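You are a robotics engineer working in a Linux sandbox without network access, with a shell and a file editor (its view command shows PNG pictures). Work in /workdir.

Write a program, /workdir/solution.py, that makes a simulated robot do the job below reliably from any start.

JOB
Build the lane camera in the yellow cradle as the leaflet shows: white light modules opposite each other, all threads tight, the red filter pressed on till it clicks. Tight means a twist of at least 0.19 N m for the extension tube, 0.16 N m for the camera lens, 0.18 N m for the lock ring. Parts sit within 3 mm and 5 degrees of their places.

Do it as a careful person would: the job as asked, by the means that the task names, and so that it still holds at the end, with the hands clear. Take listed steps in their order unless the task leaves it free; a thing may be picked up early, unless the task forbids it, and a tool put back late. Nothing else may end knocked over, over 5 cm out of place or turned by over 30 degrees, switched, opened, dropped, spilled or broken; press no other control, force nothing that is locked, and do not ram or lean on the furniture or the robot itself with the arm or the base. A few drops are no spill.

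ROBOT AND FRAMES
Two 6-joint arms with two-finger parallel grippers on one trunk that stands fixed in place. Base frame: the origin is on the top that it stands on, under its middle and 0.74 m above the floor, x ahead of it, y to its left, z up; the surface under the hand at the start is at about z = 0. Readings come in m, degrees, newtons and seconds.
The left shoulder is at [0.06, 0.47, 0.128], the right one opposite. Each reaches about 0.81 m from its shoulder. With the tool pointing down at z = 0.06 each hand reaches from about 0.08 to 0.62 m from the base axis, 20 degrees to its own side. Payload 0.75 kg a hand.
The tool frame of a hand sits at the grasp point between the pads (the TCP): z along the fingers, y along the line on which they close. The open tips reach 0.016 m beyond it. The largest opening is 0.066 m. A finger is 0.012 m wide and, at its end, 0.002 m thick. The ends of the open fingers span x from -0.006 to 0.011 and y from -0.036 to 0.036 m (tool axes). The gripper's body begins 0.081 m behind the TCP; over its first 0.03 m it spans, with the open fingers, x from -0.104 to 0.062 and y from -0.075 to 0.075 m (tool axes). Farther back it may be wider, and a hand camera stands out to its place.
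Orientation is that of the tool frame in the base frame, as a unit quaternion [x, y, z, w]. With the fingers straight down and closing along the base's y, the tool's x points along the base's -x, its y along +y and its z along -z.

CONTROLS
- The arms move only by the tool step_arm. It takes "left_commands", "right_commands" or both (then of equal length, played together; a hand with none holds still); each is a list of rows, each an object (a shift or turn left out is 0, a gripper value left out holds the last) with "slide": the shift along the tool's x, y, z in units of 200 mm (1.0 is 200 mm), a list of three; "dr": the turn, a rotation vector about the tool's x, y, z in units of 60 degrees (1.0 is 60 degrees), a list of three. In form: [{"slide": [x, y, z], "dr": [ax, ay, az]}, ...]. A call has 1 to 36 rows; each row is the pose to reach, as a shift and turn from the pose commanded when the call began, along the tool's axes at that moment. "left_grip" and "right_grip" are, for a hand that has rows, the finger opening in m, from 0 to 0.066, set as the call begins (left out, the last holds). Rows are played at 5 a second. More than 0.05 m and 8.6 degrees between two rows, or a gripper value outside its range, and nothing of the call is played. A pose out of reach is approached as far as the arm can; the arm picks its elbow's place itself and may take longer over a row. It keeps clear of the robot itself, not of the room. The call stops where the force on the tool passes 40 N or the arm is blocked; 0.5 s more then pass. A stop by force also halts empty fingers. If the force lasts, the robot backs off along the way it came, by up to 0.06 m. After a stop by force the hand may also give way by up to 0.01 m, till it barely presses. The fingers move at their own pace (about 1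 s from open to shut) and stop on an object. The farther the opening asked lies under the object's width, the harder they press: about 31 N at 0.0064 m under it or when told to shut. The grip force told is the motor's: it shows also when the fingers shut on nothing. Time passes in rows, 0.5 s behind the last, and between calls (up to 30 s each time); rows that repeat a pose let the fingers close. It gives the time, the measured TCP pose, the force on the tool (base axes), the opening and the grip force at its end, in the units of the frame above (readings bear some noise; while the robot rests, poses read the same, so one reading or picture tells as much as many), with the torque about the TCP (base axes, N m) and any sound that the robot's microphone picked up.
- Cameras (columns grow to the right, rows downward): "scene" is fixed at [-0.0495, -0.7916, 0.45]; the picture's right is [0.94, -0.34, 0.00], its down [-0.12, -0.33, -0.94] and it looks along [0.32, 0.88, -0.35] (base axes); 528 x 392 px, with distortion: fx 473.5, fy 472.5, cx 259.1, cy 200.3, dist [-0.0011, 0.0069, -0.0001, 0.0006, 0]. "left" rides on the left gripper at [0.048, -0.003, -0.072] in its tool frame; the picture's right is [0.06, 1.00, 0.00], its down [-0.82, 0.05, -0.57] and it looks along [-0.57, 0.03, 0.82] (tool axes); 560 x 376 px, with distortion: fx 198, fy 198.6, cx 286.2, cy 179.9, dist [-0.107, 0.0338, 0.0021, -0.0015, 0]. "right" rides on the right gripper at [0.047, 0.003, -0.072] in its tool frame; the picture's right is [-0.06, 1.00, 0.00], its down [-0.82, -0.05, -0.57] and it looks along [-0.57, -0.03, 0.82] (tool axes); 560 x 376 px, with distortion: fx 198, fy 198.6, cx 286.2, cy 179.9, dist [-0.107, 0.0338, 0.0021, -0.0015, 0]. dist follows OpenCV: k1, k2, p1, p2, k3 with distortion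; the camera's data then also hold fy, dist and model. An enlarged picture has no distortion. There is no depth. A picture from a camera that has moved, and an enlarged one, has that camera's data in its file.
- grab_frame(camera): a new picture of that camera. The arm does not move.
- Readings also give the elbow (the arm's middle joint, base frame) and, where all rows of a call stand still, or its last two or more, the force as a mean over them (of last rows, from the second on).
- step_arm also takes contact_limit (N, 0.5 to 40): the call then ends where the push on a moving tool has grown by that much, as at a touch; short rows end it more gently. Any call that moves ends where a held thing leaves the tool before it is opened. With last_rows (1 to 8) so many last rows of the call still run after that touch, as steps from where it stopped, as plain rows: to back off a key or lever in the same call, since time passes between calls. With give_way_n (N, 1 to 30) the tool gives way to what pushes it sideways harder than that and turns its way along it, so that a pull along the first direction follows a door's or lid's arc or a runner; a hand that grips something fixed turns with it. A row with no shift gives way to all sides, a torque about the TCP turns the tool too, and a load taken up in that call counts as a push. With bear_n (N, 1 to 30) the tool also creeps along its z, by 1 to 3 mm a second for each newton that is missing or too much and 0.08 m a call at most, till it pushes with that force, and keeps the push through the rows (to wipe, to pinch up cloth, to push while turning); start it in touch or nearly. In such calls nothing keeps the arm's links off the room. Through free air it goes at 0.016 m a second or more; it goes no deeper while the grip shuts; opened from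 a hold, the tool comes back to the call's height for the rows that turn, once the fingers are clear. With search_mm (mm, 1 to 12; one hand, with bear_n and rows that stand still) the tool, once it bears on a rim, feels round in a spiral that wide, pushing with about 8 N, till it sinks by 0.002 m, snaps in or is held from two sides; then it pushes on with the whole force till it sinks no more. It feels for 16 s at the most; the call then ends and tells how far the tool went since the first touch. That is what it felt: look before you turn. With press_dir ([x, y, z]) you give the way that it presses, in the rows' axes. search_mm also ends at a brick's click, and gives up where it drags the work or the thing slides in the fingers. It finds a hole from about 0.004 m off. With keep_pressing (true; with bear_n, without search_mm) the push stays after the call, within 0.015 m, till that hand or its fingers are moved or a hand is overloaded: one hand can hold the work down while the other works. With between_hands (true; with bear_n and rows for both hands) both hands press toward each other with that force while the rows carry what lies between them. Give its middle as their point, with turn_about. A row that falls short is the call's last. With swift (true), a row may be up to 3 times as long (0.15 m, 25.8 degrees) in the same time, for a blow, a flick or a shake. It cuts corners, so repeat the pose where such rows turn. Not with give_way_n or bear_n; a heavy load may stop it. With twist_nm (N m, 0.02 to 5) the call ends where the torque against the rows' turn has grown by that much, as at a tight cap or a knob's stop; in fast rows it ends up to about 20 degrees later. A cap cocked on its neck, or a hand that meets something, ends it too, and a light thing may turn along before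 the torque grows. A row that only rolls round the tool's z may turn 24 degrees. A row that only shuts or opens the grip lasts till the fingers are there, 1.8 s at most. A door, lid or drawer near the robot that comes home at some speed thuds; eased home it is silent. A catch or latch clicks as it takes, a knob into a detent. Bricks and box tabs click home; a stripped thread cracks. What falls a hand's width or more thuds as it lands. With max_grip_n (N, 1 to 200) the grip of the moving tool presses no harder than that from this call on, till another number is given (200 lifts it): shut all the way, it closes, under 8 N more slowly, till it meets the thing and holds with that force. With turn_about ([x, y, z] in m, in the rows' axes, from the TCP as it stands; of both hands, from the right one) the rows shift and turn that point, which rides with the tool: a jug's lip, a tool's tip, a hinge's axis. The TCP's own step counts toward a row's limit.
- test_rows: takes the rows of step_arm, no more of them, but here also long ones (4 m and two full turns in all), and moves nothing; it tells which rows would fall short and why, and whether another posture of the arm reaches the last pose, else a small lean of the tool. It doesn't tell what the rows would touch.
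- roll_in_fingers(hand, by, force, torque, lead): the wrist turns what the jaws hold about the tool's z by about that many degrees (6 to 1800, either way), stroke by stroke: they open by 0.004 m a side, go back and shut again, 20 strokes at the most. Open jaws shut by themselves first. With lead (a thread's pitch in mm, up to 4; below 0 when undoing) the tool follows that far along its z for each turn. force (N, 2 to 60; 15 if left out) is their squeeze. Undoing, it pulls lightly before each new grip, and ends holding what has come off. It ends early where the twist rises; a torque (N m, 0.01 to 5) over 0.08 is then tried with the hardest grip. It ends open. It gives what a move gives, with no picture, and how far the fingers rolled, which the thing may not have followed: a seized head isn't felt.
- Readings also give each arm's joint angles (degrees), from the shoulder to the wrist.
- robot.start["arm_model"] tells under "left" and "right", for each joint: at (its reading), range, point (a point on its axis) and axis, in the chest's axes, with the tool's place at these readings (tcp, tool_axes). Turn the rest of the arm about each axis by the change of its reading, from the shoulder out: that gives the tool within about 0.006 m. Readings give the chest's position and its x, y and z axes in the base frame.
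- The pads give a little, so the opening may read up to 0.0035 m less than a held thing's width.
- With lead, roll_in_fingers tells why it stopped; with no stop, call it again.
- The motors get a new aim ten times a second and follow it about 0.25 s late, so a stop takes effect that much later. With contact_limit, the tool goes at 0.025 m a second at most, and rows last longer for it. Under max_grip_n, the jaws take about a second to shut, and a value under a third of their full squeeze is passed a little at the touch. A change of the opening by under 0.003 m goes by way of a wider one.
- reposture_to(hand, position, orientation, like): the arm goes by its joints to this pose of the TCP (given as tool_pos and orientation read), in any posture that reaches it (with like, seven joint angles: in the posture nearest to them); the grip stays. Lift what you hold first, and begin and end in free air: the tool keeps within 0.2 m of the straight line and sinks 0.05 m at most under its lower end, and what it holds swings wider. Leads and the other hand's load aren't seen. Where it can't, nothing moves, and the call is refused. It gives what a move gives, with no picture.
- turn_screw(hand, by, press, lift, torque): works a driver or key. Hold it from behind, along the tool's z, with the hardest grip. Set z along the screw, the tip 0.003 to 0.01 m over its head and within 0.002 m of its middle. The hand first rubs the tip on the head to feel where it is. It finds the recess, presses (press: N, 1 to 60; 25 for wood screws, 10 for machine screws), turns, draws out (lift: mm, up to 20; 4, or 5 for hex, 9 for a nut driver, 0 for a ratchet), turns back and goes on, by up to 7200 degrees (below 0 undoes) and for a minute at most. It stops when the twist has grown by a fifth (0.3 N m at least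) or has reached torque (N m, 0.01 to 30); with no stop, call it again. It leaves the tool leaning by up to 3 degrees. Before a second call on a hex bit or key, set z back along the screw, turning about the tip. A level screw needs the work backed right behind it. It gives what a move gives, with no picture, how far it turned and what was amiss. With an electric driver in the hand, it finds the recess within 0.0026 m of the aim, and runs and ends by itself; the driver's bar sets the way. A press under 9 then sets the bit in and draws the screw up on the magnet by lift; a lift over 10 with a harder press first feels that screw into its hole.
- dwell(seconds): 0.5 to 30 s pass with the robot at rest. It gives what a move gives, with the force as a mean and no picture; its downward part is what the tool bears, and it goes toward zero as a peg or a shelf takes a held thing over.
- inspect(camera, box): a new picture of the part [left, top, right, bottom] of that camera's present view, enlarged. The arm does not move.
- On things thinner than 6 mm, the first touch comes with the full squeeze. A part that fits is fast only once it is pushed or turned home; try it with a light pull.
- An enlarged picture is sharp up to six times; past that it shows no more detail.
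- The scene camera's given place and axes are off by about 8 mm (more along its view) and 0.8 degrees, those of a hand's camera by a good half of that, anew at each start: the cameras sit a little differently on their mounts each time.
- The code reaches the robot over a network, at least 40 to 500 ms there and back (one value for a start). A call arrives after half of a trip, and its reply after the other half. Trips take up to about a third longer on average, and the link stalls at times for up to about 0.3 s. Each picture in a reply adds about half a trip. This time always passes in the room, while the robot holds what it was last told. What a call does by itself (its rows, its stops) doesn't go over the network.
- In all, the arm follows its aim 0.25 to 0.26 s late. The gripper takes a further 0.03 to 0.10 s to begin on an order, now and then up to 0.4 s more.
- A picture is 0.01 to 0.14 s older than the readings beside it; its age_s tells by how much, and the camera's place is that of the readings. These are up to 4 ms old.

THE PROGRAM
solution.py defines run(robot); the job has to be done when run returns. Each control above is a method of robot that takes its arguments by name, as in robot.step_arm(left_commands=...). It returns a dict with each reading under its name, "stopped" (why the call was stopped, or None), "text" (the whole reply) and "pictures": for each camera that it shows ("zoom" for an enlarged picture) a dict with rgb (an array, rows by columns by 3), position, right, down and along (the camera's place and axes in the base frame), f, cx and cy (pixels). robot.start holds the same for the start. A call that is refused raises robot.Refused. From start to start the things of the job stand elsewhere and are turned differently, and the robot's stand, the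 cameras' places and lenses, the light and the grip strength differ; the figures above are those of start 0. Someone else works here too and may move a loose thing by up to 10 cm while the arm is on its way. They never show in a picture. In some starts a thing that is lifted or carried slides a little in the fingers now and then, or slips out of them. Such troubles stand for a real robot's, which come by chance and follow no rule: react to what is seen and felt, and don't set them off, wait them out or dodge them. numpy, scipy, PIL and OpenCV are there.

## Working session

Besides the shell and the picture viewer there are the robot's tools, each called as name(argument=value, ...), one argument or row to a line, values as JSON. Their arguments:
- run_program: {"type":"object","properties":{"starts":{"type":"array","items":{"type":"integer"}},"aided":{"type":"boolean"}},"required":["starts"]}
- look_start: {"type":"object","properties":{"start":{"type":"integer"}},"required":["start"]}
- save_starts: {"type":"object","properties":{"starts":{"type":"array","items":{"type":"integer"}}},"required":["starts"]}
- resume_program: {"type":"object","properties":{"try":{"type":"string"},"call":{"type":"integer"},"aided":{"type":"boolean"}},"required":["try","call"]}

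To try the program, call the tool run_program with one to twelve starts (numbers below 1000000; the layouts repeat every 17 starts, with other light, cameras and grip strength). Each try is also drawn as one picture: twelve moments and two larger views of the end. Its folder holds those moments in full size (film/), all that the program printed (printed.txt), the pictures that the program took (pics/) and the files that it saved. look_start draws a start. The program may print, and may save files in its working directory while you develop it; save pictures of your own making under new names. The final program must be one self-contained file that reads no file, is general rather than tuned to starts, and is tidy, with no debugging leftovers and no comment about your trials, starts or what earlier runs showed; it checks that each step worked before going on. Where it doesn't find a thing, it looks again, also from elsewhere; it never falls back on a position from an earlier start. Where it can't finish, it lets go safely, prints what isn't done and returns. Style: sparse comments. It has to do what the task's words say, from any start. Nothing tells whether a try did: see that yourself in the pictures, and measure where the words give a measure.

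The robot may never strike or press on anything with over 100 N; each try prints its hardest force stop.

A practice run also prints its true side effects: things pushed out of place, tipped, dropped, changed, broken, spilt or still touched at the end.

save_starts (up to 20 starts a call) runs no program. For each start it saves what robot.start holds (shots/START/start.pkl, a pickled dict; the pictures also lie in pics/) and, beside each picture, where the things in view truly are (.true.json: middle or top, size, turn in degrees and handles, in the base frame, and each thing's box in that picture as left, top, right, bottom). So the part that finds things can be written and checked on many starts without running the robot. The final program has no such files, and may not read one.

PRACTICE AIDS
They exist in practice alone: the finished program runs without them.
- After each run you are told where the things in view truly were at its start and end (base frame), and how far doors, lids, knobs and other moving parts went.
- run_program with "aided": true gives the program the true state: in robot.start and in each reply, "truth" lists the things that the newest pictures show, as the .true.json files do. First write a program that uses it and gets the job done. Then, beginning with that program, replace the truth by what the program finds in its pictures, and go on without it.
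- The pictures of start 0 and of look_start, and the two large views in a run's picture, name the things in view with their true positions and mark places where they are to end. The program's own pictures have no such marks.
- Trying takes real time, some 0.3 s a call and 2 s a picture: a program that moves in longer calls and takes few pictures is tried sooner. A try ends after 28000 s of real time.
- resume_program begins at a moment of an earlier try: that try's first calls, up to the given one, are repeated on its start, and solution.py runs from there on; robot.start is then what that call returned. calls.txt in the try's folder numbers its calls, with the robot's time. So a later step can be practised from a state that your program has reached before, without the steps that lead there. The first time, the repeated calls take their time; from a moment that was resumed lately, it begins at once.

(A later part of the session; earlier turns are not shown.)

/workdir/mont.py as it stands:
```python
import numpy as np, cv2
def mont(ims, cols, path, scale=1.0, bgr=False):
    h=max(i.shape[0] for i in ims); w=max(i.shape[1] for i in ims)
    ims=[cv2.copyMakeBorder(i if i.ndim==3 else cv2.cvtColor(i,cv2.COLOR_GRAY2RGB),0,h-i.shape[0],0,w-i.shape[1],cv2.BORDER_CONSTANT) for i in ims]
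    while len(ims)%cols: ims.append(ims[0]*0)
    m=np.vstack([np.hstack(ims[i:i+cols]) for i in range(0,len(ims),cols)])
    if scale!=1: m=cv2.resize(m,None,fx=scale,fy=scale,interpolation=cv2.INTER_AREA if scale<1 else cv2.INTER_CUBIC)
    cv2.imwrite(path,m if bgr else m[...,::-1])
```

```bash
cd /workdir && cat src/e_arm.py src/g_spot.py
```

```text
class Retry(Exception):
    """Something is not as it should be; the step has to be begun again."""


class Impossible(Exception):
    """The job can't be taken any further."""


class Arm:
    """One arm, steered by where its tool is believed to be rather than by where it reads."""
    FRICTION = np.radians([0.08, 0.45, 0.33, 0.15, 0.17, 0.15])
    WANDER = spread(0.9, 0.2)
    # Joint offsets, the stand, the camera's mount, and what the rest does not explain nearby.
    PRIOR = np.r_[np.radians([1.2, 1.2, 1.2, 2.2, 1.5, 1.5]), spread(3, 0.6), spread((4, 4, 5), 0.5), WANDER]

    def __init__(self, robot, side, world):
        self.robot, self.side, self.world = robot, side, world
        self.chain = Chain(robot.start, side)
        self.shoulder = self.chain.point[1]
        self.whole = View(robot.start['pictures'][side])
        self.nominal_mount = inv(self.chain.tool) @ self.whole.read
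        self.errors, self.span = np.zeros(24), world.allot(self.PRIOR)
        self.q, self.pictured, self.lean = self.chain.at, self.chain.at, np.zeros(6)
        self.held, self.calibrated = None, False
        self.note(robot.start)
        world.arms.append(self)

    def stand(self):
        return nudge(frame(self.shoulder), self.errors[6:12]) @ frame(-self.shoulder)

    def pose(self, q=None):
        T = self.chain.forward((self.q if q is None else q) + self.errors[:6])[0]
        return nudge(self.stand() @ T, self.errors[18:])

    def mount(self):
        return nudge(self.nominal_mount, self.errors[12:18])

    def camera(self):
        return self.pose() @ self.mount()

    def rows(self):
        T, J = self.chain.jacobian(self.q + self.errors[:6])
        A = np.zeros((6, len(self.world.P)))
        A[:, self.span] = np.c_[J, lever(T[:3, 3] - self.shoulder), np.zeros((6, 6)), np.eye(6)]
        return A

    def camera_rows(self):
        R = self.pose()[:3, :3]
        A = lever(R @ self.mount()[:3, 3]) @ self.rows()
        A[:, self.span.start + 12:self.span.start + 18] = both(R)
        return A

    def solve(self, T, q=None):
        """Joint readings at which the tool truly stands at T, and the miss that remains."""
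        goal = inv(self.stand()) @ nudge(T, -self.errors[18:])
        q, miss = self.chain.inverse(goal, (self.q if q is None else q) + self.errors[:6])
        return q - self.errors[:6], miss

    def note(self, reply):
        read = frame(reply[self.side + '_tool_pos'], Rot.from_quat(reply[self.side + '_orientation']).as_matrix())
        self.q = self.chain.inverse(read, np.radians(reply[self.side + '_joint angles'])[Chain.USED])[0]
        self.width = reply[self.side + '_width']
        if self.held and self.held.kind == 'filter' and any(sound in reply['text'] for sound in ('snap', 'click')):
            self.held.clicked = True
        self.reply, self.skew = reply, None
        return reply

    def picture(self, box=None):
        if box is None:
            view = View(self.robot.grab_frame(camera=self.side)['pictures'][self.side])
        else:
            view = View(self.robot.inspect(camera=self.side, box=[int(b) for b in box])['pictures']['zoom'])
        read = view.read @ inv(self.nominal_mount)
        if self.skew is None:
            self.skew = frame(self.reply[self.side + '_tool_pos'] - read[:3, 3])
        self.q = self.chain.inverse(self.skew @ read, self.q)[0]
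        keep = np.exp(-np.linalg.norm((self.q - self.pictured) * [1, 1, 1, 0.6, 0.6, 0.4]))
        near, P = slice(self.span.start + 18, self.span.stop), self.world.P
        P[near] *= keep
        P[:, near] *= keep
        P[near, near] += (1 - keep ** 2) * np.diag(self.WANDER ** 2)
        self.errors[18:] *= keep
        self.pictured = self.q
        view.T = self.camera()
        return view

    def guess(self, T):
        """The starting posture, swung and rolled towards the tool pose T."""
        def bearings(pose):
            wrist = apply(pose, np.array([0, 0, -0.2])) - self.shoulder
            return np.array([np.arctan2(wrist[1], wrist[0]), np.arctan2(-pose[0, 1], pose[1, 1])])
        swing, yaw = wrap(bearings(T) - bearings(self.chain.tool))
        q = self.chain.at.copy()
        q[0] += swing * np.sign(self.chain.axis[0, 2])
        q[5] = wrap(q[5] + (yaw - swing) * np.sign(self.chain.axis[5, 2]))
        return q

    def posture(self, T, bend=15):
        """The natural joint readings for the tool pose T, or None if it is out of reach or bends the wrist too little."""
        if self.stretch(T) > 0.62:
            return None
        q, miss = self.solve(T, self.guess(T))
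        room = np.minimum(q - self.chain.range[:, 0], self.chain.range[:, 1] - q)
        return q if miss < 1e-4 and room.min() > np.radians(5) and q[4] > np.radians(bend) else None

    def reaches(self, T):
        return self.stretch(T) < 0.602 and self.posture(T, 0) is not None

    def stretch(self, T):
        return np.linalg.norm(apply(T, np.array([0, 0, -0.2])) - self.shoulder - self.errors[6:9] - self.errors[18:21])

    def rows_for(self, path, lean):
        back = inv(self.chain.forward(self.q + self.lean * self.FRICTION)[0])
        steps = [back @ self.chain.forward(q + s * self.FRICTION)[0] for q, s in zip(path, lean)]
        return [{'slide': (d[:3, 3] / 0.2).tolist(), 'dr': (logm(d[:3, :3]) / np.radians(60)).tolist()} for d in steps]

    def play(self, path, grip=None, **options):
        """Pass through the joint positions in path, leading each joint by its friction."""
        lean, anchor, leans = self.lean, self.q, []
        for q in path:
            moved = np.abs(q - anchor) > self.FRICTION + np.radians(0.1)
            lean = np.where(moved, np.sign(q - anchor), lean)
            anchor = np.where(moved | ((q - anchor) * lean > 0), q, anchor)
            leans.append(lean)
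        if grip is not None:
            options[self.side + '_grip'] = float(np.clip(grip, 0, 0.066))
        rows, self.lean = self.rows_for(path, leans), lean
        return self.send(rows, **options)

    def call(self, rows, **options):
        return self.note(self.robot.step_arm(**{self.side + '_commands': rows}, **options))['stopped'] or ''

    def send(self, rows, **options):
        """Play rows. Tells whether the touch or twist that was asked for ended them; any other mishap raises."""
        stopped = self.call(rows, **options)
        if self.held and ('left the tool' in stopped or self.width < 0.008):
            item = self.held
            self.call([{'slide': [0, 0, 0]}] * 4, **{self.side + '_grip': 0.0})
            if self.width > 0.012:
                self.world.loosen(item, spread((3, 0.5, 6), (1, 8, 1)))
            else:
                self.held, item.local, item.holder, item.lost = None, item.T, None, True
            raise Retry(f'the {PARTS[item.kind].name} has slipped in the fingers')
        if stopped and 'asked' not in stopped:
            raise Retry(stopped)
        return bool(stopped)

    def roll(self, angle, step, **options):
        """Turn the tool about its own z, by about step for each row."""
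        n = min(int(abs(angle) / step) + 1, 36)
        return self.send([{'dr': [0, 0, float(np.degrees(angle) / 60 * k / n)]} for k in range(1, n + 1)], **options)

    def spaced(self, corners, step):
        """Joint positions from the present one through the corners, at most step apart at the tool."""
        path = [self.q]
        for q in corners:
            start = path[-1]
            turn = np.abs(q - start)
            size = max(np.linalg.norm(diff(self.pose(q), self.pose(start))[:3]) / step, turn[0] * 0.55 / step,
                       (turn[3] + abs(q[0] - start[0] - q[5] + start[5]) + abs((q - start)[[1, 2, 4]].sum())) / 0.125)
            path += list(np.linspace(start, q, int(size) + 2)[1:])
        return path[1:]

    def follow(self, path):
        for i in range(0, len(path), 36):
            self.play(path[i:i + 36])
            if np.linalg.norm(diff(self.pose(), self.pose(path[:i + 36][-1]))[:3]) > 0.04:
                raise Retry('the arm has stopped short')

    def shift(self, d, step=8 * MM, **options):
        """Move straight by d from where the tool stands."""
        here, path = self.pose(), [self.q]
        n = min(int(np.linalg.norm(d) / step) + 1, 36)
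        for k in range(1, n + 1):
            path.append(self.solve(frame(np.multiply(d, k / n)) @ here, path[-1])[0])
        return self.play(path[1:], **options)

    def lower(self, depth):
        """Go down till something bears, which is expected after depth."""
        for way in (depth + 0.014, 0.014):
            if self.shift(-way * UP, step=0.0015, contact_limit=5):
                return

    def grip(self, width, rows=1, **options):
        return self.play([self.q] * rows, grip=width, **options)

    def sense(self):
        """The sign with which the last joint turns the tool about its z."""
        return np.sign(self.chain.axis[5] @ self.chain.tool[:3, 2])

    def settle(self, goal, within=0.6 * MM, tries=4, again=True):
        """Come down on goal with every joint running the way it does in a descent, until it is met."""
        q = self.solve(goal)[0]
        up = self.solve(frame(0.006 * UP) @ goal, q)[0] - q
        up = np.where(up < 0, -1, 1) * np.maximum(np.abs(up), 3.2 * self.FRICTION)
        for k in range(tries + 2):
            e, settled = diff(goal, self.pose()), k or not again
            met = np.hypot(*e[:2]) < within and abs(e[2]) < 2 * MM and np.hypot(*e[3:5]) < 0.015
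            if settled and met or k >= tries and np.linalg.norm(e[:3]) < 4 * MM:
                break
            aim = q + 0.35 * (self.q - q) * (settled and np.linalg.norm(e[:3]) < 2 * MM)
            self.play(self.spaced([aim + up], 0.02) + [aim + up, aim + up / 2, aim])
        return diff(goal, self.pose())

    def look(self, points=None, margin=0.0):
        """A picture, enlarged round the points if any are given, with the fingers masked out."""
        box = None
        if points is not None:
            self.whole.T = self.camera()
            uv = self.whole.project(points)
            size = np.array([self.whole.w, self.whole.h])
            half = size / 2 * np.clip(((np.ptp(uv, axis=0) + 24 + 2 * margin * self.whole.scale(points.mean(0))) / size).max(), 1 / 5, 1)
            middle = np.clip((uv.min(0) + uv.max(0)) / 2, half, size - half)
            box = np.r_[middle - half, middle + half] if half[0] < 0.4 * size[0] else None
        view = self.picture(box)
        view.tool, view.jaws = inv(self.mount()), self.width
        for side in (-1, 1):
            view.clear &= ~view.hull(apply(self.pose(), finger_hull(self.width, side, 5)), view.f[0] / 120 + 1)
        return view

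    def find_fingers(self, need):
        """Learn where the camera sits on the hand from the finger edges at several openings, if these match."""
        shots = []
        for width in (0.055, 0.03, 0.012):
            self.grip(width, 2)
            shots.append((self.picture([180, 95, 392, 237]), finger_edges(self.width)))
        T, eye = self.pose(), self.camera()
        for view, _ in shots:
            view.T = eye
        S = self.world.doubt(self, shots[0][0], T, self.rows())[1]
        starts = [frame(k * (T - eye)[:3, 3]) @ T for k in np.arange(-0.24, 0.25, 0.03)]
        fits = [fit(*shots[0], search(*shots[0], [start], 0.016)[1], T, S)[0] for start in starts]
        best = max(fits, key=lambda found: sum(search(*shot, [found], 0)[0] for shot in shots))
        self.calibrated = np.mean([fit(*shot, best, T, S)[2] for shot in shots]) > need
        for view, edges in shots if self.calibrated else ():
            view.T = self.camera()
            self.world.measure(self, view, edges, self.pose(), self.rows(), start=view.T @ inv(eye) @ best)


def tints(view):
    """Redness, yellowness and lightness of each pixel, on a log scale."""
    c = np.log(cv2.GaussianBlur(view.rgb.astype(np.float32), (0, 0), 0.8) + 6)
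    return np.dstack([c[..., 0] - c[..., 1], c[..., 1] - c[..., 2], c.mean(2)])


def bench_tint(view):
    """The commonest tint of the bench before the robot."""
    uv = view.project(np.array([(x, y, 0) for x in np.arange(0.08, 0.42, 0.005) for y in np.arange(-0.4, 0.4, 0.005)]))
    found = view.at(tints(view), uv[view.sees(uv)])
    return np.median(found[found[:, 2] > np.median(found[:, 2]) - 0.5], axis=0)


def colours(view, wood):
    """Masks of the bare bench and of a few plain colours."""
    tint = tints(view)
    red, yellow, light = np.moveaxis(tint, 2, 0)

    def like(reference, slack):
        d = tint - reference
        return (np.hypot(d[..., 0] / 0.06, d[..., 1] / 0.09) < slack) & (d[..., 2] > -0.65 * slack) & view.clear
    first = like(wood, 1.3).astype(np.float32)
    size = (int(view.f[0] / 8) * 2 + 1,) * 2
    local = (cv2.blur(tint * first[..., None], size) + 0.05 * wood) / (cv2.blur(first, size)[..., None] + 0.05)
    return dict(bare=like(local, 1.0), red=red > 0.42, yellow=(yellow > 0.5) & (red < 0.42),
                blue=(red < -0.15) & (yellow < -0.15), dark=light < wood[2] - 0.8,
                pale=(light > wood[2] - 0.3) & (red < 0.1) & (yellow < 0.15))


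def blobs(view, masks):
    """Pixel outlines of whatever stands on the bench, could be one of the things, and isn't known yet."""
    square, background = np.ones((3, 3), np.uint8), masks['bare'] | masks['part'] | masks['plate']
    inside = cv2.erode(np.pad(view.clear[1:-1, 1:-1], 1).astype(np.uint8), square, iterations=2) > 0

    def split(mask):
        mask = cv2.morphologyEx(mask.astype(np.uint8), cv2.MORPH_CLOSE, square)
        labels, n = ndimage.label(cv2.morphologyEx(mask, cv2.MORPH_OPEN, square))
        for k in range(1, n + 1):
            if (labels == k).sum() > 20:
                yield labels == k

    def outline(mask):
        rim = (cv2.dilate(mask.astype(np.uint8), square, iterations=2) > 0) & ~mask
        uv = cv2.convexHull(np.argwhere(mask)[:, ::-1].astype(np.int32))[:, 0].astype(float)
        X = view.on_plane(uv, 0.01)
        x, y, _ = X.mean(0)
        width = np.linalg.norm(X[:, None] - X, axis=2).max()
        apart = background[rim].mean() > 0.35 and inside[rim].mean() > 0.7
        near = 0 < x < 0.66 and abs(y) < 0.66 and trunk(X).min() > -0.01
        return [(width, uv)] if apart and near and 0.012 < width < 0.27 else []
    found = []
    for mask in split(inside & ~background):
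        found += outline(mask) or [blob for part in split(mask & ~masks['pale']) for blob in outline(part)]
    return [uv for _, uv in sorted(found, key=lambda blob: -blob[0])]


def rests(kind, p, fallen):
    """The ways in which a thing may rest at p, each as a list of poses."""
    shape = SHAPES[kind]
    step = max(2.5 * MM / shape.radius, 0.12)
    ways = [[frame(p, rotz(a)) for a in (np.arange(0, 2 * np.pi / shape.fold, step) if shape.fold else [0])]]
    if fallen and kind in SMALL + ('body', 'lens'):
        level = frame(PARTS[kind].half * MM * UP, expm([0, np.pi / 2, 0])) @ frame(-shape.middle)
        ways.append([frame(p, rotz(a)) @ level for a in np.arange(0, 2 * np.pi, step)])
    if fallen and kind in SMALL:
        ways.append([resting(kind, p, -UP)])
    return ways


def rest_sigma(T, flat, mm=20):
    """How far a thing that rests at about T may be from there; flat if it has the bare bench to itself."""
    if lying(T):
        return spread((mm, mm, 4), (5, 5, 10))
    return spread((mm, mm, 0.2), (0.3, 0.3, 10)) if flat else spread((mm, mm, 4), (4, 4, 10))


def appearance(view, masks, shape, T):
    """The share of each mask on a shape at T and just round it, and how much of the shape is in view."""
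    X, eye, back = apply(T, shape.points), view.T[:3, 3], inv(T)
    scale = view.scale(X.mean(0))
    rim = view.hull(X, 5 * MM * scale + 1) & ~view.hull(X, 2 * MM * scale + 1) & view.clear
    uv = np.argwhere(view.hull(X) & view.clear)[:, ::-1].astype(float)
    if len(uv) < 30 or not rim.any():
        return dict.fromkeys(masks, 0.0), dict.fromkeys(masks, 0.0), 0.0
    uv = uv[::len(uv) // 500 + 1]
    solid = shape.hides(apply(back, eye + view.rays(uv)), apply(back, eye))
    uv = uv[solid] if solid.sum() > 10 else uv
    return ({name: view.at(mask, uv).mean() for name, mask in masks.items()},
            {name: mask[rim].mean() for name, mask in masks.items()}, view.sees(view.project(X)).mean())


# A colour that each thing shows, and its least share.
TELLTALES = {'cradle': ('yellow', 0.1), 'body': ('blue', 0.15), 'lens': ('dark', 0.35), 'ring': ('yellow', 0.25),
             'filter': ('red', 0.08), 'red': ('red', 0.12), 'white': ('pale', 0.2)}


def identify(view, masks, outline, S, others, flat, fallen):
    """The thing that best explains what is new within outline: its score, kind, and rough and fitted poses."""
    width = np.linalg.norm(outline[:, None] - outline, axis=2).max()
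    p = (outline.min(0) + outline.max(0)) / 2 * [1, 1, 0]
    new = view.hull(outline, 3) & view.clear & ~masks['bare'] & ~masks['part']
    area = view.scale(p) ** -2
    tried = []
    for kind, shape in SHAPES.items():
        colour, least = TELLTALES.get(kind, (None, 0))
        size = shape.radius ** 2
        if shape.radius > 0.8 * width + 0.006 or new.sum() * area < 0.6 * size \
                or colour and (new & masks[colour]).sum() * area < least * size \
                or kind not in PARTS and any(shape is other for other, _ in others):
            continue
        grain = max(MM, shape.radius / 20)
        for poses in rests(kind, p, kind in fallen):
            score, rough = search(view, shape, poses, max(width / 2 - 0.5 * shape.radius, 0) + 0.012, (), grain, new)
            tried.append((score, kind, rough, grain))
    best = (0.0, None, None, None)
    for _, kind, rough, grain in sorted(tried, key=lambda t: -t[0] * (1 + 8 * SHAPES[t[1]].radius))[:6]:
        prior = S + np.diag(rest_sigma(rough, flat(kind, rough[:3, 3])) ** 2)
        T, _, met = fit(view, SHAPES[kind], rough, rough, prior, others, grain)
        on, rim, whole = appearance(view, masks, SHAPES[kind], T)
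        colour, least = TELLTALES.get(kind, ('bare', 0))
        if on[colour] < least or kind in ('white', 'tube') and max(on['red'], on['blue']) > 0.05:
            continue
        plain = not upright(T) and kind in ('white', 'tube')
        apart = (rim['bare'] / 0.85) ** 2 if plain else min(rim['bare'] + rim['part'] + rim['plate'], 1) / 0.6
        score = met * np.prod(np.minimum([(1 - on['bare']) / 0.6, (1 - on['part']) / 0.6, apart, whole / 0.7], 1))
        score *= (1 if upright(T) else 0.9 if lying(T) else 0.8) * (1.35 if kind == 'lens' else 1.25 if kind == 'body' and upright(T) else 1)
        if score > best[0]:
            best = (score, kind, rough, T)
    return best


class Clutter:
    """Whatever else stands on the bench, carved from pictures that show the bare bench past it."""
    CELL, CORNER, COUNT = 0.005, np.array([0.02, -0.66, 0.0]), (140, 265, 60)

    def __init__(self, sights, known):
        self.grid = grid = np.moveaxis(np.indices(self.COUNT[:2] + (1,)), 0, -1)[:, :, 0] * self.CELL + self.CORNER
        unknown = (self.away(known) > 0.012) & (trunk(grid.reshape(-1, 3)).reshape(self.COUNT[:2]) > 0.03)
        blocked, height = unknown.copy(), np.zeros(self.COUNT[:2])
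        for z in np.arange(0, 0.275, 0.01):
            X = grid[blocked] + z * UP
            free, shown = np.zeros((2, len(X)))
            for view, bare in sights:
                uv = view.project(X)
                ok = view.sees(uv) & ((X - view.T[:3, 3]) @ view.T[:3, 2] > 0.05)
                free += ok & view.at(bare, uv)
                shown += ok
            blocked[blocked] = (free < np.where(shown > 3, 2, 1)) & ((shown > 0) | (z < 0.1))
            if z == 0:
                blocked = ndimage.binary_opening(blocked, np.ones((2, 2)))
                footprint = ndimage.binary_closing(np.pad(blocked, 3, 'edge'), np.ones((5, 5)))[3:-3, 3:-3] & unknown
            height[blocked] = z + 0.01
        self.height = self.slope_leaflets(ndimage.maximum_filter(height, 7) * footprint, grid)
        self.erase(known)

    def away(self, known):
        return np.min([known(self.grid.reshape(-1, 3) + z * UP) for z in (0.003, 0.015)], axis=0).reshape(self.COUNT[:2])

    def erase(self, known):
        """Drop what is no more than known things and their shadows."""
        away = self.away(known)
        taken = (self.height > 0) & (away > 0.01)
        labels, n = ndimage.label(taken & ((away > 0.035) | ndimage.binary_opening(taken, np.ones((4, 4)))))
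        self.height *= np.r_[False, ndimage.maximum(away, labels, np.arange(1, n + 1)) > 0.035][labels]
        solid = self.height[..., None] > np.arange(self.COUNT[2]) * self.CELL
        self.gaps = ndimage.distance_transform_edt(~solid) * self.CELL - self.CELL / 2

    def slope_leaflets(self, height, grid):
        """Tall things with a long straight foot that faces the robot are leaflets, which lean back from it."""
        foot = grid[1:][(height[1:] > 0) & (height[:-1] == 0) & (np.abs(grid[1:, :, 0] - 0.48) < 0.12)]
        backs = np.array([rotz(a)[:, 0] for a in np.radians(np.arange(-30, 30.1, 0.5))])
        sloped = height.copy()
        for _ in range(6):
            if len(foot) < 40:
                break
            offsets = backs @ foot.T
            inliers = (np.abs(offsets[:, :, None] - offsets[:, None, :]) < 0.004) & (cdist(foot, foot) < 0.25)
            k, i = np.unravel_index(inliers.sum(2).argmax(), offsets.shape)
            line = foot[inliers[k, i]]
            line = line[np.argsort(line[:, 1])]
            run = max(np.split(line, np.flatnonzero(np.diff(line[:, 1]) > 0.08) + 1), key=len)
            foot = foot[cdist(foot, run).min(1) > 0.012]
            s, d = (grid - run[0]) @ np.cross(UP, backs[k]), (grid - run.mean(0)) @ backs[k]
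            front = (s > -0.03) & (s < np.linalg.norm(run[-1] - run[0]) + 0.03) & (d > -0.01) & (d < 0.1) & (height > 0)
            if len(run) * self.CELL > 0.2 and (height[front] > 0.15).mean() > 0.6:
                sloped[front] = np.minimum(sloped, 2.8 * np.maximum(d, 0.005))[front]
        return sloped

    def __call__(self, X):
        cells = (X - self.CORNER) / self.CELL
        outside = np.linalg.norm(cells - cells.clip(0, np.array(self.COUNT) - 1), axis=1) * self.CELL
        return np.hypot(ndimage.map_coordinates(self.gaps, cells.T, order=1, mode='nearest').clip(0), outside)
```

```bash
cd /workdir && cat exp_job.py dbg.py mv.py | head -150; cat fake.py | head -150
```

```text
class Dev(DevBench,Job):
    def screw(s,arm,item,yaw):
        super().screw(arm,item,yaw); log('TURNED',round(np.degrees(item.turned)))
HARD=2600
TIME_LIMIT=2200
Job=Dev
_run=run
def run(robot):
    try: _run(robot)
    finally: pickle.dump((robot.start,LOG),open('data.pkl','wb')); print('cpu',round(time.process_time()))

import pickle, os, time
SC=np.array([1e3,1e3,1e3,57.3,57.3,57.3]); np.set_printoptions(precision=1,suppress=True,linewidth=200)
NAMES={'camera body':'body','extension tube':'tube','camera lens':'lens','ring light housing':'housing','red light module':'red','white light module':'white','window cover':'cover','lock ring':'ring','red filter':'filter','module holder':'module holder','optics holder':'optics holder'}
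LOG=[]; OUT=open('log.txt','w',buffering=1)
def log(*a): print(*a,file=OUT)
def overlay(view, items):
    im=view.rgb.copy()
    for i,(shape,T) in enumerate(items):
        X,uv,n,_=visible_edges(view,shape,T,items[:i]+items[i+1:])
        for q in uv*16: cv2.circle(im,(int(q[0]),int(q[1])),10,(0,255,0),-1,cv2.LINE_AA,4)
    return im
def pack(view): return dict(png=cv2.imencode('.png',view.rgb)[1],f=view.f,c=view.c,dist=view.dist,T=view.T.copy(),read=view.read,clear=np.packbits(view.clear),tool=view.tool,jaws=view.jaws)
class Spy:
    def __init__(s,robot): s.r=robot; s.start=robot.start; s.Refused=robot.Refused; s.truth={}; s.latest=[]; s.take(robot.start); s.pics=0; s.calls=0; s.t=0
    def take(s,r):
        if r.get('truth'): s.latest=r['truth']
        for t in r.get('truth') or []: s.truth[(t['name'],round(t['centre'][0],3),round(t['centre'][1],3))]=t
        s.t=r.get('clock') or getattr(s,'t',0)
        return r
    def __getattr__(s,k):
        def f(**kw):
            s.pics+=k in('inspect','grab_frame'); s.calls+=1; assert s.calls<1500 and s.t<globals().get('HARD',2400),'budget'; r=s.take(getattr(s.r,k)(**kw))
            if k not in('inspect','grab_frame'):
                side='left' if 'left_commands' in kw or kw.get('hand')=='left' else 'right'
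                snd=[l for l in r['text'].split('\n') if 'sound' in l or 'hear' in l or 'click' in l or 'thud' in l or 'crack' in l]
                o={a:b for a,b in kw.items() if 'commands' not in a}
                if r['stopped'] or snd or set(o)-{'left_grip','right_grip','max_grip_n'} or o.get(side+'_grip')==0:
                    log(f"    c{s.calls} t={s.t:.0f} {o} F={r[side+'_wrist_force']} Tz={r[side+'_torque'][2]} w={r[side+'_width']} g={r[side+'_gripper_force']} j6={r[side+'_joint angles'][6]}",(r['stopped'] or '')[:70],snd or '')
            return r
        return f
_identify=identify; CUR={}
def identify(view,masks,outline,S,others,floor,fallen):
    t=time.process_time(); r=_identify(view,masks,outline,S,others,floor,fallen)
    LOG.append(dict(what='id',n=CUR['n'],view=pack(view),outline=outline,S=S,others=[([k for k in SHAPES if SHAPES[k] is sh][0],T) for sh,T in others],wood=CUR['wood'],r=r,fallen=fallen,truth=CUR['spy'].latest))
    if r[1]: log(f"   id {CUR['n']} at {outline.mean(0)[:2]*1e3} {np.linalg.norm(np.ptp(outline,axis=0))*1e3:.0f}: {r[1]} {r[0]:.2f} up={r[3][2,2]:.1f}")
    return r
_support=support
def support(view,shape,T,others):
    r=_support(view,shape,T,others); CUR.setdefault('sup',[]).append(r)
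    if len(CUR['sup'])==10: log('   support',np.array(CUR['sup']).round()); CUR['k']=CUR.get('k',0)+1; cv2.imwrite(f"s{CUR['k']:03d}.jpg",view.rgb[...,::-1]); CUR['sup']=[]
    return r
_settle=Arm.settle
def settle(a,*x,**k):
    c=CUR['spy'].calls; e=_settle(a,*x,**k); log(f"    settle x{CUR['spy'].calls-c} {e*SC}"); return e
Arm.settle=settle
_ff=Arm.find_fingers
def ff(a,need): _ff(a,need); log('  fingers',a.side,a.calibrated,a.errors[12:18]*SC)
Arm.find_fingers=ff
class DevBench:
    n=0; tag=''
    def __init__(s,robot):
        super().__init__(Spy(robot)); CUR['spy']=s.robot; CUR['n']=0
    def examine(s,arm,outline):
        s.n+=1; CUR['n']=s.n; CUR['wood']=s.wood[arm]; super().examine(arm,outline)
    def true(s,i):
        T=[t for t in s.robot.latest if NAMES.get(t['name'])==i.kind]
        if not T: return ''
        t=min(T,key=lambda t:np.linalg.norm(t['centre']-i.p)); return f" TRUE {t['centre'][:2]} z{t['foot_top_z'][0]} yaw{t['yaw']:.0f} tilt{t['tilt']}"
    def learn(s,arm,view,items=()):
        before={i:i.T if i.holder is not arm else i.local for i in items}
        met=super().learn(arm,view,items)
        s.n+=1; tag=s.tag
        log('  look',s.n,arm.side[0],'; '.join(f"{i.kind} {m:.2f}"+(f" {(diff(i.T if i.holder is not arm else i.local,before[i])*SC)[:5]}" if i in items else '') for i,m in met.items() if i in items or m>.3 and (i.fitted and i.kind not in COLOURS or i.holder is arm or i.kind=='cradle')),s.true(items[0]) if items else '')
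        im=overlay(view,[(i.shape,i.T) for i in met]); cv2.imwrite(f'v{s.n:03d}.jpg',im[...,::-1])
        LOG.append(dict(what='look',n=s.n,tag=tag,side=arm.side,q=arm.q,view=pack(view),tool=arm.pose(),width=arm.width,items=[(s.world.items.index(i),i.kind,i.T,i.holder is arm,m) for i,m in met.items()],sizes=dict(s.world.sizes),truth=s.robot.latest))
        return met
    def misfit(s,item,pocket):
        m=super().misfit(item,pocket)
        if m[0]<20: log('    misfit',np.array(m))
        return m
    def study(s,item):
        before=item.T[:3,2]; log(f't={s.robot.t:.0f} c{s.robot.calls} STUDY',item.kind); super().study(item); log('  studied',before*10,'->',item.T[:3,2]*10,item.p*1e3,s.true(item))
    def explore(s):
        super().explore(); s.draw_map(); log({k:round(float(v)*100,1) for k,v in s.world.sizes.items()})
        pickle.dump(([(i.kind,i.T,i.lost) for i in s.world.items],s.clutter.height),open('world.pkl','wb'))
    def draw_map(s):
        h=s.clutter.height; im=cv2.applyColorMap((np.sqrt(h/.285)*255).astype(np.uint8),cv2.COLORMAP_JET); im[h==0]=255; im=cv2.resize(im,None,fx=3,fy=3,interpolation=cv2.INTER_NEAREST)
        for i in s.world.known():
            for p in((i.points()-Clutter.CORNER)/Clutter.CELL+.5)*3: cv2.circle(im,(int(p[1]),int(p[0])),0,(0,0,0))
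        cv2.imwrite('map.png',im[::-1,::-1])
    def dump(s): pickle.dump((s.robot.start,LOG),open('data.pkl','wb'))
def _wrap(name):
    def f(s,*a,**k):
        d=[f'{x.kind}{x.p*1e3}' if isinstance(x,Item) else x.side if isinstance(x,Arm) else f'{x.arm.side} cost{x.cost:.1f} {np.degrees(x.angles).round()}' if isinstance(x,Hold) else x if isinstance(x,(str,int)) else '' for x in a]
        log(f't={s.robot.t:.0f} c{s.robot.calls} {name.upper()}',*d)
        try: return getattr(super(DevBench,s),name)(*a,**k)
        except Exception as e:
            if not hasattr(e,'told'): e.told=1; log('!!!!',name,repr(e))
            raise
    setattr(DevBench,name,f)
for _n in('pick','set_down','put_aside','relocate','insert','screw','press','check_seat','seek','seek_on_stack','lay_ready','fit_part','finish'): _wrap(_n)
import cv2,sys
from mont import mont
d=sys.argv[1]; ims=[]
for a in sys.argv[2:]:
    im=cv2.imread(f'runs/{d}/v{int(a):03d}.jpg'); im=(255*(im/255.)**.7).astype('uint8'); cv2.putText(im,a,(5,20),0,.7,(0,255,255),2); ims.append(im)
mont(ims,2 if len(ims)<5 else 3,'tmp/a.png',1 if len(ims)<5 else .85,bgr=True)
# dry run of the job logic with a perfect fake robot; python3 fake.py runs/016_start2 ...
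import sys,pickle,glob,time,numpy as np
src=''.join(open(f).read() for f in sorted(glob.glob('/workdir/src/[a-z]_*.py')))
exec(compile(src,'src_all','exec'))
open('/workdir/src_all','w').write(src)
np.set_printoptions(precision=0,suppress=True,linewidth=200)
V='-v' in sys.argv
class FakeRobot:
    class Refused(Exception): pass
    def __init__(s,start): s.start=start; s.state=dict(start); s.calls=0; s.clock=0; s.turned=0; s.qs=[]
    def step_arm(s,**kw):
        side='left' if 'left_commands' in kw else 'right'; rows=kw[side+'_commands']; job=s.job
        arm=[a for a in job.arms if a.side==side][0]; s.calls+=1; assert 1<=len(rows)<=36 and s.calls<3000
        T0=arm.chain.forward(arm.q)[0]; q=arm.q; last=np.eye(4); stopped=None; text=''
        if side+'_grip' in kw:
            w=kw[side+'_grip']
            if w==0:
                tip=apply(T0,np.array([.003,0,.013])); near=sorted([(i.shape.distance(apply(inv(i.T),tip[None]))[0],i) for i in job.world.known() if i.kind in PARTS and not i.fitted],key=lambda a:-a[0]); near=[i for d,i in near if d<.002]
                w=2*PARTS[near[-1].kind].half*MM-.001 if near else 0
            s.state[side+'_width']=w
        for r in rows:
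            D=frame(np.array(r.get('slide',[0,0,0]))*.2,expm(np.array(r['dr'])*np.pi/3)); d=diff(D,last); last=D
            if np.linalg.norm(d[:3])>.05 or np.linalg.norm(d[3:])>np.radians(8.6 if 'slide' in r else 24): print('ROW TOO LONG',d*1e3)
            q,miss=arm.chain.inverse(T0@D,q); s.clock+=.2; s.qs.append(q)
            if miss>1e-3: print('MISS',miss)
            if 'twist_nm' in kw:
                s.turned+=d[5]
                if s.turned>THREAD: stopped='asked'; break
            if 'contact_limit' in kw and arm.held:
                T=arm.chain.forward(q)[0]@arm.held.local; k=arm.held.kind; s.turned=0
                on=T[2,3]>.004 and np.hypot(*(T[:3,3]-job.of('cradle')[0].p)[:2])<.045
                if (T[2,3]<job.seat(k)[2,3]+(PARTS[k].fast+1)*MM) if on else apply(T,arm.held.shape.points)[:,2].min()<.001: stopped='asked'; break
            if 'bear_n' in kw: text='click'
        T=arm.chain.forward(q)[0]; s.clock+=.9
        s.state.update({side+'_tool_pos':T[:3,3],side+'_orientation':Rot.from_matrix(T[:3,:3]).as_quat(),side+'_joint angles':np.degrees(np.insert(q,2,0)),'stopped':stopped,'text':text,'clock':s.clock})
        return dict(s.state)
Arm.FRICTION=Arm.FRICTION*0
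class Fake(Job):
    pics=0
    def explore(s):
        items,height=pickle.load(open(s.folder+'/world.pkl','rb'))
        for i,(k,T,lost) in zip(s.world.items,items):
            if not lost: s.world.assign(i,T,spread(1,1))
        c=s.clutter=Clutter.__new__(Clutter); c.grid=np.moveaxis(np.indices(c.COUNT[:2]+(1,)),0,-1)[:,:,0]*c.CELL+c.CORNER; c.height=height
        c.erase(Room([(i.shape,i.T) for i in s.world.known()],[trunk]).aside); s.wood={a:0 for a in s.arms}
    def look(s,arm,items=(),*a): s.pics+=1; return None,{i:1 for i in items}
    def find_at(s,arm,item,poses,sigma,base,need=0): s.pics+=1; s.world.assign(item,poses[0],sigma); return True
    def study(s,item): pass
    def seek(s,item): raise Impossible('lost '+item.kind)
    def travel(s,arm,T):
        s.robot.qs=[]; lack=0; super().travel(arm,T); room=s.room(); gs=[room.gap(arm,q,laden(arm)) for q in s.robot.qs]; g=min(gs)
        if g<.006: print('   gap',round(g*1e3),'lack',round(lack*1e3),arm.side,T[:3,3]*1e3,arm.held and arm.held.kind,np.array(gs)*1e3,arm.pose(s.robot.qs[np.argmin(gs)])[:3,3]*1e3)
    def pick(s,item,h):
        if V or h.angles[1] or h.angles[2] or h.cost>1.5: print(' pick',item.kind,item.p*1e3,h.arm.side,round(h.cost,1),np.degrees(h.angles))
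        super().pick(item,h)
    def set_down(s,arm,foot,yaw,axis=UP,sure=True):
        print('  down',arm.held.kind,foot*1e3,axis); super().set_down(arm,foot,yaw,axis)
def make(folder):
    r=FakeRobot(pickle.load(open(folder+'/data.pkl','rb'))[0] if glob.glob(folder+'/data.pkl') else pickle.load(open('runs/006_start9/data.pkl','rb'))[0]); j=r.job=Fake(r); j.folder=folder; return j
if __name__=='__main__':
  for folder in [a for a in sys.argv[1:] if a[0]!='-']:
    print('=====',folder); t=time.time(); j=make(folder)
    try: j.build()
    except (Impossible,Retry) as e: print('FAIL',repr(e))
    j.finish(); print('cpu',round(time.time()-t),'calls',j.robot.calls,'clock',round(j.robot.clock),'pics',j.pics)
```

```bash
cd /workdir && python3 mv.py 025_start229 156 157 158 159 160 161 162 163 164; grep -n -E "v15[3-9]|v16[0-6]" -A1 runs/025_start229/log.txt | cut -c1-260 | head -80
```

```text
(no output)
```

View /workdir/tmp/a.png

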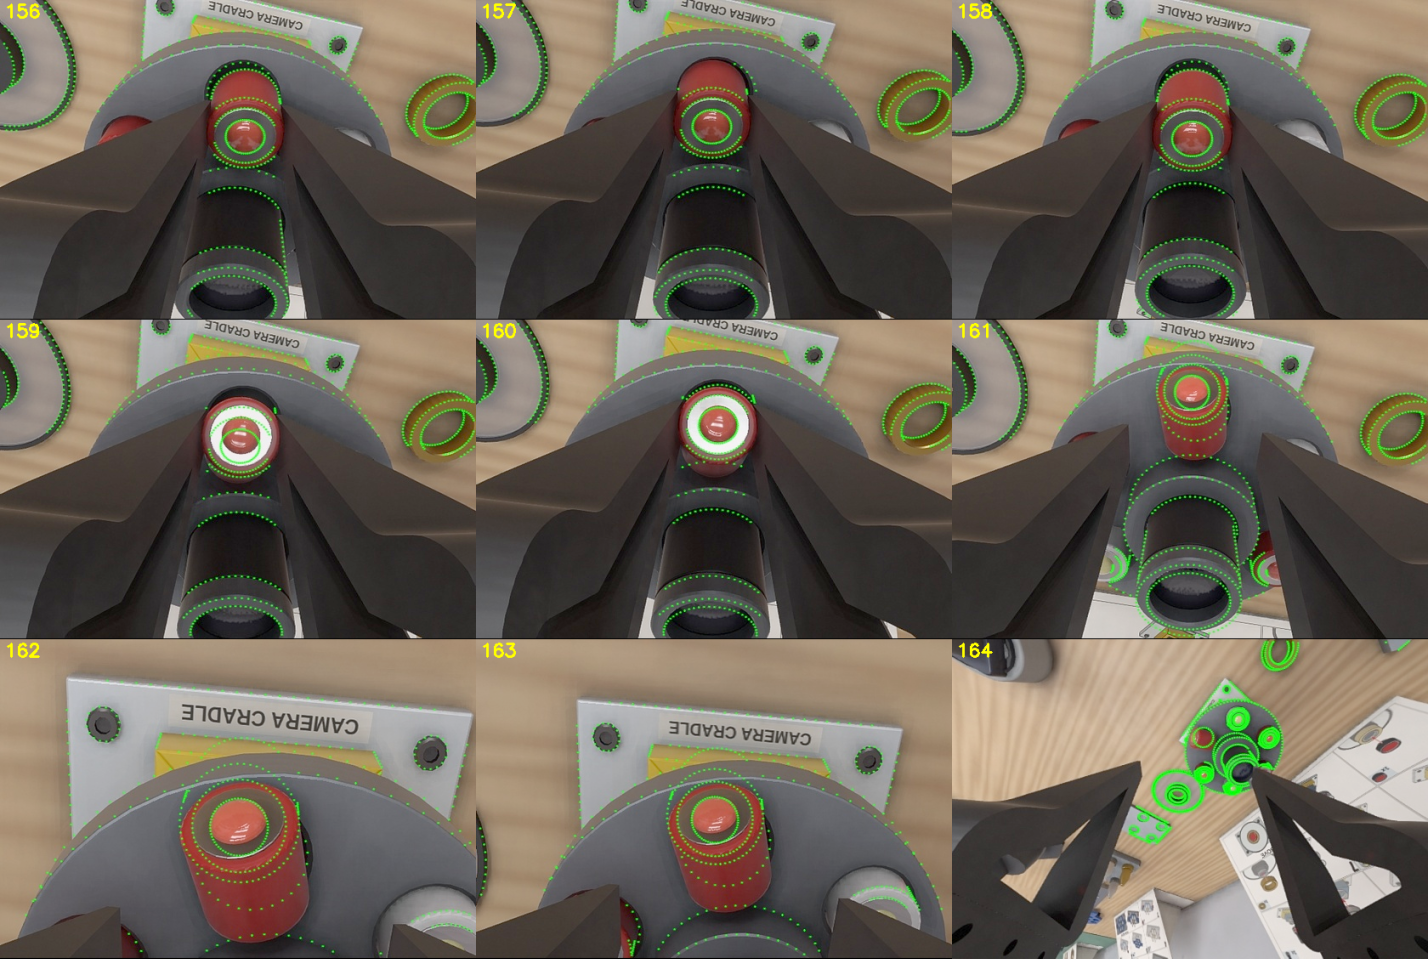

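```bash
cd /workdir && awk '/look 153 /,/look 168 /' runs/025_start229/log.txt | cut -c1-230
```

```text
  look 153 l cradle 0.93; housing 0.81; lens 0.75; red 0.91 
  look 154 l red 0.96 [-0.2  0.   0.2  0.1  0.1]; housing 0.91 [ 0.  0. -0.  0.  0.]; cradle 0.95; lens 0.71  TRUE [0.273, 0.075] z0.143 yaw-116 tilt1
    settle x2 [-0.8 -0.2 -0.6 -0.2 -0.  -0.5]
  look 155 l red 0.95 [-0.   0.   0.1  0.1  0. ]; housing 0.85 [-0.1  0.  -0.  -0.   0. ]; cradle 0.95; lens 0.79  TRUE [0.274, 0.074] z0.124 yaw-116 tilt1
    settle x2 [-0.5 -1.   0.5  0.1  0.1  0. ]
  look 156 l red 0.94 [-0.  -0.   0.   0.  -0.1]; housing 0.84 [-0.  0. -0. -0. -0.]; cradle 0.95; lens 0.81  TRUE [0.273, 0.075] z0.118 yaw-117 tilt1
    settle x5 [-0.4  1.3 -0.  -0.1 -0.   0.2]
    misfit [ 1.3 11.7  0.1]
    c528 t=1015 {'contact_limit': 5} F=[0.2, 1.0, 1.2] Tz=-0.01 w=0.0185 g=32.9 j6=67.6 stopped in row 4 (left hand): the force on the tool changed by as much 
    misfit [2.2 9.2 0.1]
    c529 t=1017 {'contact_limit': 5} F=[-0.6, 1.0, 0.9] Tz=-0.02 w=0.0185 g=32.8 j6=67.6 stopped in row 8 (left hand): the force on the tool changed by as much 
    misfit [2.9 8.6 0.3]
  look 157 l red 0.94 [-0.3  0.   0.2 -0.1 -0.4]; housing 0.66 [-0.1  0.  -0.   0.   0. ]; cradle 0.94; lens 0.79  TRUE [0.272, 0.072] z0.116 yaw-117 tilt1
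    misfit [2.6 8.7 0.1]
    misfit [2.6 8.7 0.1]
  look 158 l red 0.95 [ 0.3 -0.  -0.1  0.1  0.5]; housing 0.82 [-0.1  0.1 -0.  -0.  -0. ]; cradle 0.95; lens 0.81  TRUE [0.272, 0.073] z0.125 yaw-117 tilt1
    settle x4 [ 1.2  0.9  3.2 -0.3 -0.4  0.3]
  look 159 l red 0.43 [ 0.  0. -0. -0. -0.]; housing 0.88 [ 0.  0. -0. -0.  0.]; cradle 0.93; lens 0.89  TRUE [0.274, 0.073] z0.11 yaw-107 tilt41
    settle x5 [ 1.8  0.3 -1.1  0.5  0.1  0.5]
    misfit [ 1.8 12.8  0.5]
    c543 t=1039 {'contact_limit': 5} F=[-1.3, 1.8, 1.1] Tz=-0.04 w=0.0184 g=33.0 j6=67.4 stopped in row 6 (left hand): the force on the tool changed by as much 
    misfit [2.9 4.9 0.4]
    c544 t=1041 {'contact_limit': 5} F=[-1.1, 1.2, 1.0] Tz=-0.01 w=0.0184 g=32.8 j6=67.3 stopped in row 4 (left hand): the force on the tool changed by as much 
    misfit [3.  4.8 0.4]
    c545 t=1043 {'contact_limit': 5} F=[0.0, 1.9, 1.2] Tz=0.02 w=0.0184 g=33.0 j6=67.4 stopped in row 4 (left hand): the force on the tool changed by as much 
    misfit [3.  4.8 0.4]
  look 160 l red 0.78 [ 0.7  0.   1.   0.2 -4.8]; housing 0.74 [ 0.1  0.   0.  -0.   0. ]; cradle 0.92; lens 0.88  TRUE [0.273, 0.074] z0.109 yaw-106 tilt45
    misfit [3.6 4.2 4.5]
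t=1047 c548 CHECK_SEAT left red[269.3  68.2 113.4] 2
  look 161 l red 0.53 [-8.7 -1.6 -1.1  2.3 -1.8]; housing 0.69 [-0.1  0.   0.   0.   0. ]; cradle 0.95; lens 0.74  TRUE [0.27, 0.073] z0.107 yaw-90 tilt64
    misfit [ 8.8 -1.1  2.8]
!!!! check_seat Retry('the red light module sits askew')
t=1047 c550 FIT_PART red
    misfit [ 8.8 -1.1  2.8]
t=1047 c550 PICK red[264.2  67.  108.1] left cost0.7 [0. 0. 0.]
  look 162 l red 0.53 [ 0.1 -0.2  0.2 -0.3 -0.1]; cradle 0.93; housing 0.70  TRUE [0.27, 0.073] z0.107 yaw-90 tilt64
  look 163 l red 0.54 [-0.  -0.2  0.4 -0.3 -0. ]; cradle 0.94; housing 0.68  TRUE [0.27, 0.073] z0.107 yaw-90 tilt64
!!!! pick Retry('the red light module is not where it was')
t=1052 c554 SEEK_ON_STACK red[264.2  66.6 108.7]
t=1057 c558 SEEK red[264.2  66.6 108.7]
  look 164 l cradle 0.94; housing 0.67; lens 0.54 
  look 166 l cradle 0.89; housing 0.68; lens 0.57 
  look 167 l housing 0.66; lens 0.54 
  look 168 l cradle 0.90; housing 0.69; lens 0.57 
```

```bash
cd /workdir && cat an_pick.py | head -30; ls runs/*/data.pkl | wc -l; ls -d runs/02[0-5]* | tr '\n' ' '; cat src/f_plan.py | head -90
```

```text
# show chosen identify cases: python3 an_pick.py run:n ...
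exec(open('dev.py').read())
def cases(specs):
    for spec in specs:
        r,ns=spec.split(':'); st,log=pickle.load(open(f'runs/{r}/data.pkl','rb'))
        for n in map(int,ns.split(',')):
            l=next(l for l in log if l['what']=='id' and l['n']==n)
            v=unpack(l['view']); others=[(SHAPES[k],T) for k,T in l['others']]
            m=colours(v,l['wood']); m.update({k:np.zeros((v.h,v.w),bool) for k in('plate','part')})
            for k,T in l['others']: m['plate' if 'holder' in k else 'part']|=v.hull(apply(T,SHAPES[k].points),3*MM*v.scale(T[:3,3])+1)
            flat=lambda p: all(SHAPES[k].distance(apply(inv(T),p[None]*[1,1,0]))[0]>.025 for k,T in l['others'] if k not in PARTS)
            yield r,n,l,v,m,others,flat
if __name__=='__main__':
    ims=[]
    for r,n,l,v,m,others,flat in cases(sys.argv[1:]):
        sc,k,_,T=identify(v,m,l['outline'],l['S'],others,flat)
        im=overlay(v,[(SHAPES[k],T)]) if k else v.rgb.copy(); cv2.putText(im,f"{r[-2:]} {n} {k} {sc:.2f}",(5,25),0,.9,(255,255,0),2); ims.append(im)
    mont(ims,4,'tmp/a.png',.85)
70
runs/020_start18 runs/020_start22 runs/020_start25 runs/020_start26 runs/020_start27 runs/020_start32 runs/020_start37 runs/020_start47 runs/021_start51 runs/021_start65 runs/022_start102 runs/022_start103 runs/022_start104 runs/022_start105 runs/022_start106 runs/022_start107 runs/022_start108 runs/022_start109 runs/022_start110 runs/022_start111 runs/022_start112 runs/022_start114 runs/023_start119 runs/023_start120 runs/023_start122 runs/023_start123 runs/023_start124 runs/023_start125 runs/023_start127 runs/023_start129 runs/023_start130 runs/023_start132 runs/023_start133 runs/023_start135 runs/024_start200 runs/024_start201 runs/024_start202 runs/024_start203 runs/024_start204 runs/024_start205 runs/024_start206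 runs/024_start207 runs/024_start208 runs/024_start209 runs/024_start210 runs/024_start211 runs/025_start212 runs/025_start213 runs/025_start214 runs/025_start215 runs/025_start216 runs/025_start218 runs/025_start219 runs/025_start220 runs/025_start221 runs/025_start224 runs/025_start229 runs/025_start230 

def opening(kind):
    return min(2 * PARTS[kind].half * MM + 0.012, 0.066)


def upright(T):
    return T[2, 2] > 0.7


def lying(T):
    return abs(T[2, 2]) <= 0.7


def resting(kind, p, axis):
    """The pose of a part that rests on the bench at p with its axis up, down or level."""
    part = PARTS[kind]
    if abs(axis[2]) < 0.7:
        return frame(p + (part.half * UP - part.waist * axis) * MM, align(UP, axis))
    return frame(p) if axis[2] > 0 else frame(p + part.height * MM * UP, expm([np.pi, 0, 0]))


def hold_pose(kind, T, yaw, pitch=0.0, lean=0.0):
    """The tool's pose round a part that rests at T; yaw is rounded to what the part allows."""
    part = PARTS[kind]
    if lying(T):
        R = expm(lean * T[:3, 2]) @ down(UP, yaw + wrap(bearing(T[:3, 2]) - yaw, np.pi), pitch)[:3, :3]
        return frame(apply(T, part.waist * MM * UP), R) @ frame([-0.003, 0, -0.0096])
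    if not upright(T):
        return down(apply(T, min(part.waist, part.height - 10.5) * MM * UP), yaw, pitch) @ frame([-0.003, 0, -0.0096])
    if kind == 'body':
        yaw += wrap(bearing(T[:3, 0]) - yaw, np.pi / 2)
    tool = down(apply(T, (part.tips + 4 + (kind not in COLOURS) * 4 * abs(np.sin(pitch))) * MM * UP), yaw, pitch)
    if T[2, 2] < np.cos(np.radians(3)):
        tool = frame(tool[:3, 3], align(UP, T[:3, 2]) @ tool[:3, :3])
    return tool @ frame([0 if kind in TIGHT and not pitch else -0.003, 0, -0.0116])


def carry_pose(local, foot, yaw, axis=UP):
    """The tool's pose, heading for yaw, that brings a part held at local to foot with its axis along axis."""
    R = down(foot, yaw)[:3, :3]
    R = expm(R[:, 1] * np.arctan2(np.cross(R @ local[:3, 2], axis) @ R[:, 1], (R @ local[:3, 2]) @ axis)) @ R
    R = align(R @ local[:3, 2], axis) @ R
    return frame(foot - R @ local[:3, 3], R)


def headroom(kind, T):
    """How far the tool rises from its hold till the finger tips are well over the part."""
    part = PARTS[kind]
    return ((part.half + 6 if lying(T) else part.height - part.tips * upright(T)) + 12) * MM


class Room:
    """What an arm has to keep clear of: placed shapes, and other things as distance functions."""

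    def __init__(self, solids, fixed):
        self.solids, self.fixed = [(shape, inv(T)) for shape, T in solids], fixed
        self.middles = np.reshape([apply(T, shape.middle) for shape, T in solids], (-1, 3))
        self.radii = np.array([shape.radius for shape, _ in solids])

    def distance(self, X):
        return np.minimum(self.aside(X), X[:, 2])

    def aside(self, X):
        """Distance from everything but the bench's top."""
        d = cdist(self.middles, X) - self.radii[:, None]
        for k in np.flatnonzero(d.min(1) < 0.03):
            shape, back = self.solids[k]
            d[k] = shape.distance(apply(back, X))
        return np.vstack([d] + [f(X) for f in self.fixed]).min(0)

    def gap(self, arm, q, hand):
        """The least spare room round the hand (points and their needs) and the forearm."""
        points, needs = hand
        joints = arm.chain.forward(q)[1]
        links = np.linspace(joints[2], joints[4], 7)[1:]
        return min((self.distance(apply(arm.pose(q), points)) - needs).min(), self.distance(links).min() - 0.045)


def trunk(X):
    """Distance from the robot's post and from the feet of its arms."""
    lean = np.maximum(X[:, 2] - 0.08, 0) * 0.3
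    post = np.hypot(X[:, 0] + lean, X[:, 1]) - np.where(X[:, 2] < 0.11, 0.05, 0.035)
    foot = np.hypot(X[:, 0] - 0.06, np.abs(X[:, 1]) - 0.47)
    return np.min([post, np.maximum(foot - 0.1, X[:, 2] - 0.16)], axis=0)


def laden(arm, width=None):
    """The hand's points together with those of what it holds."""
    points, needs = hand_cloud(arm.width if width is None else width)
```

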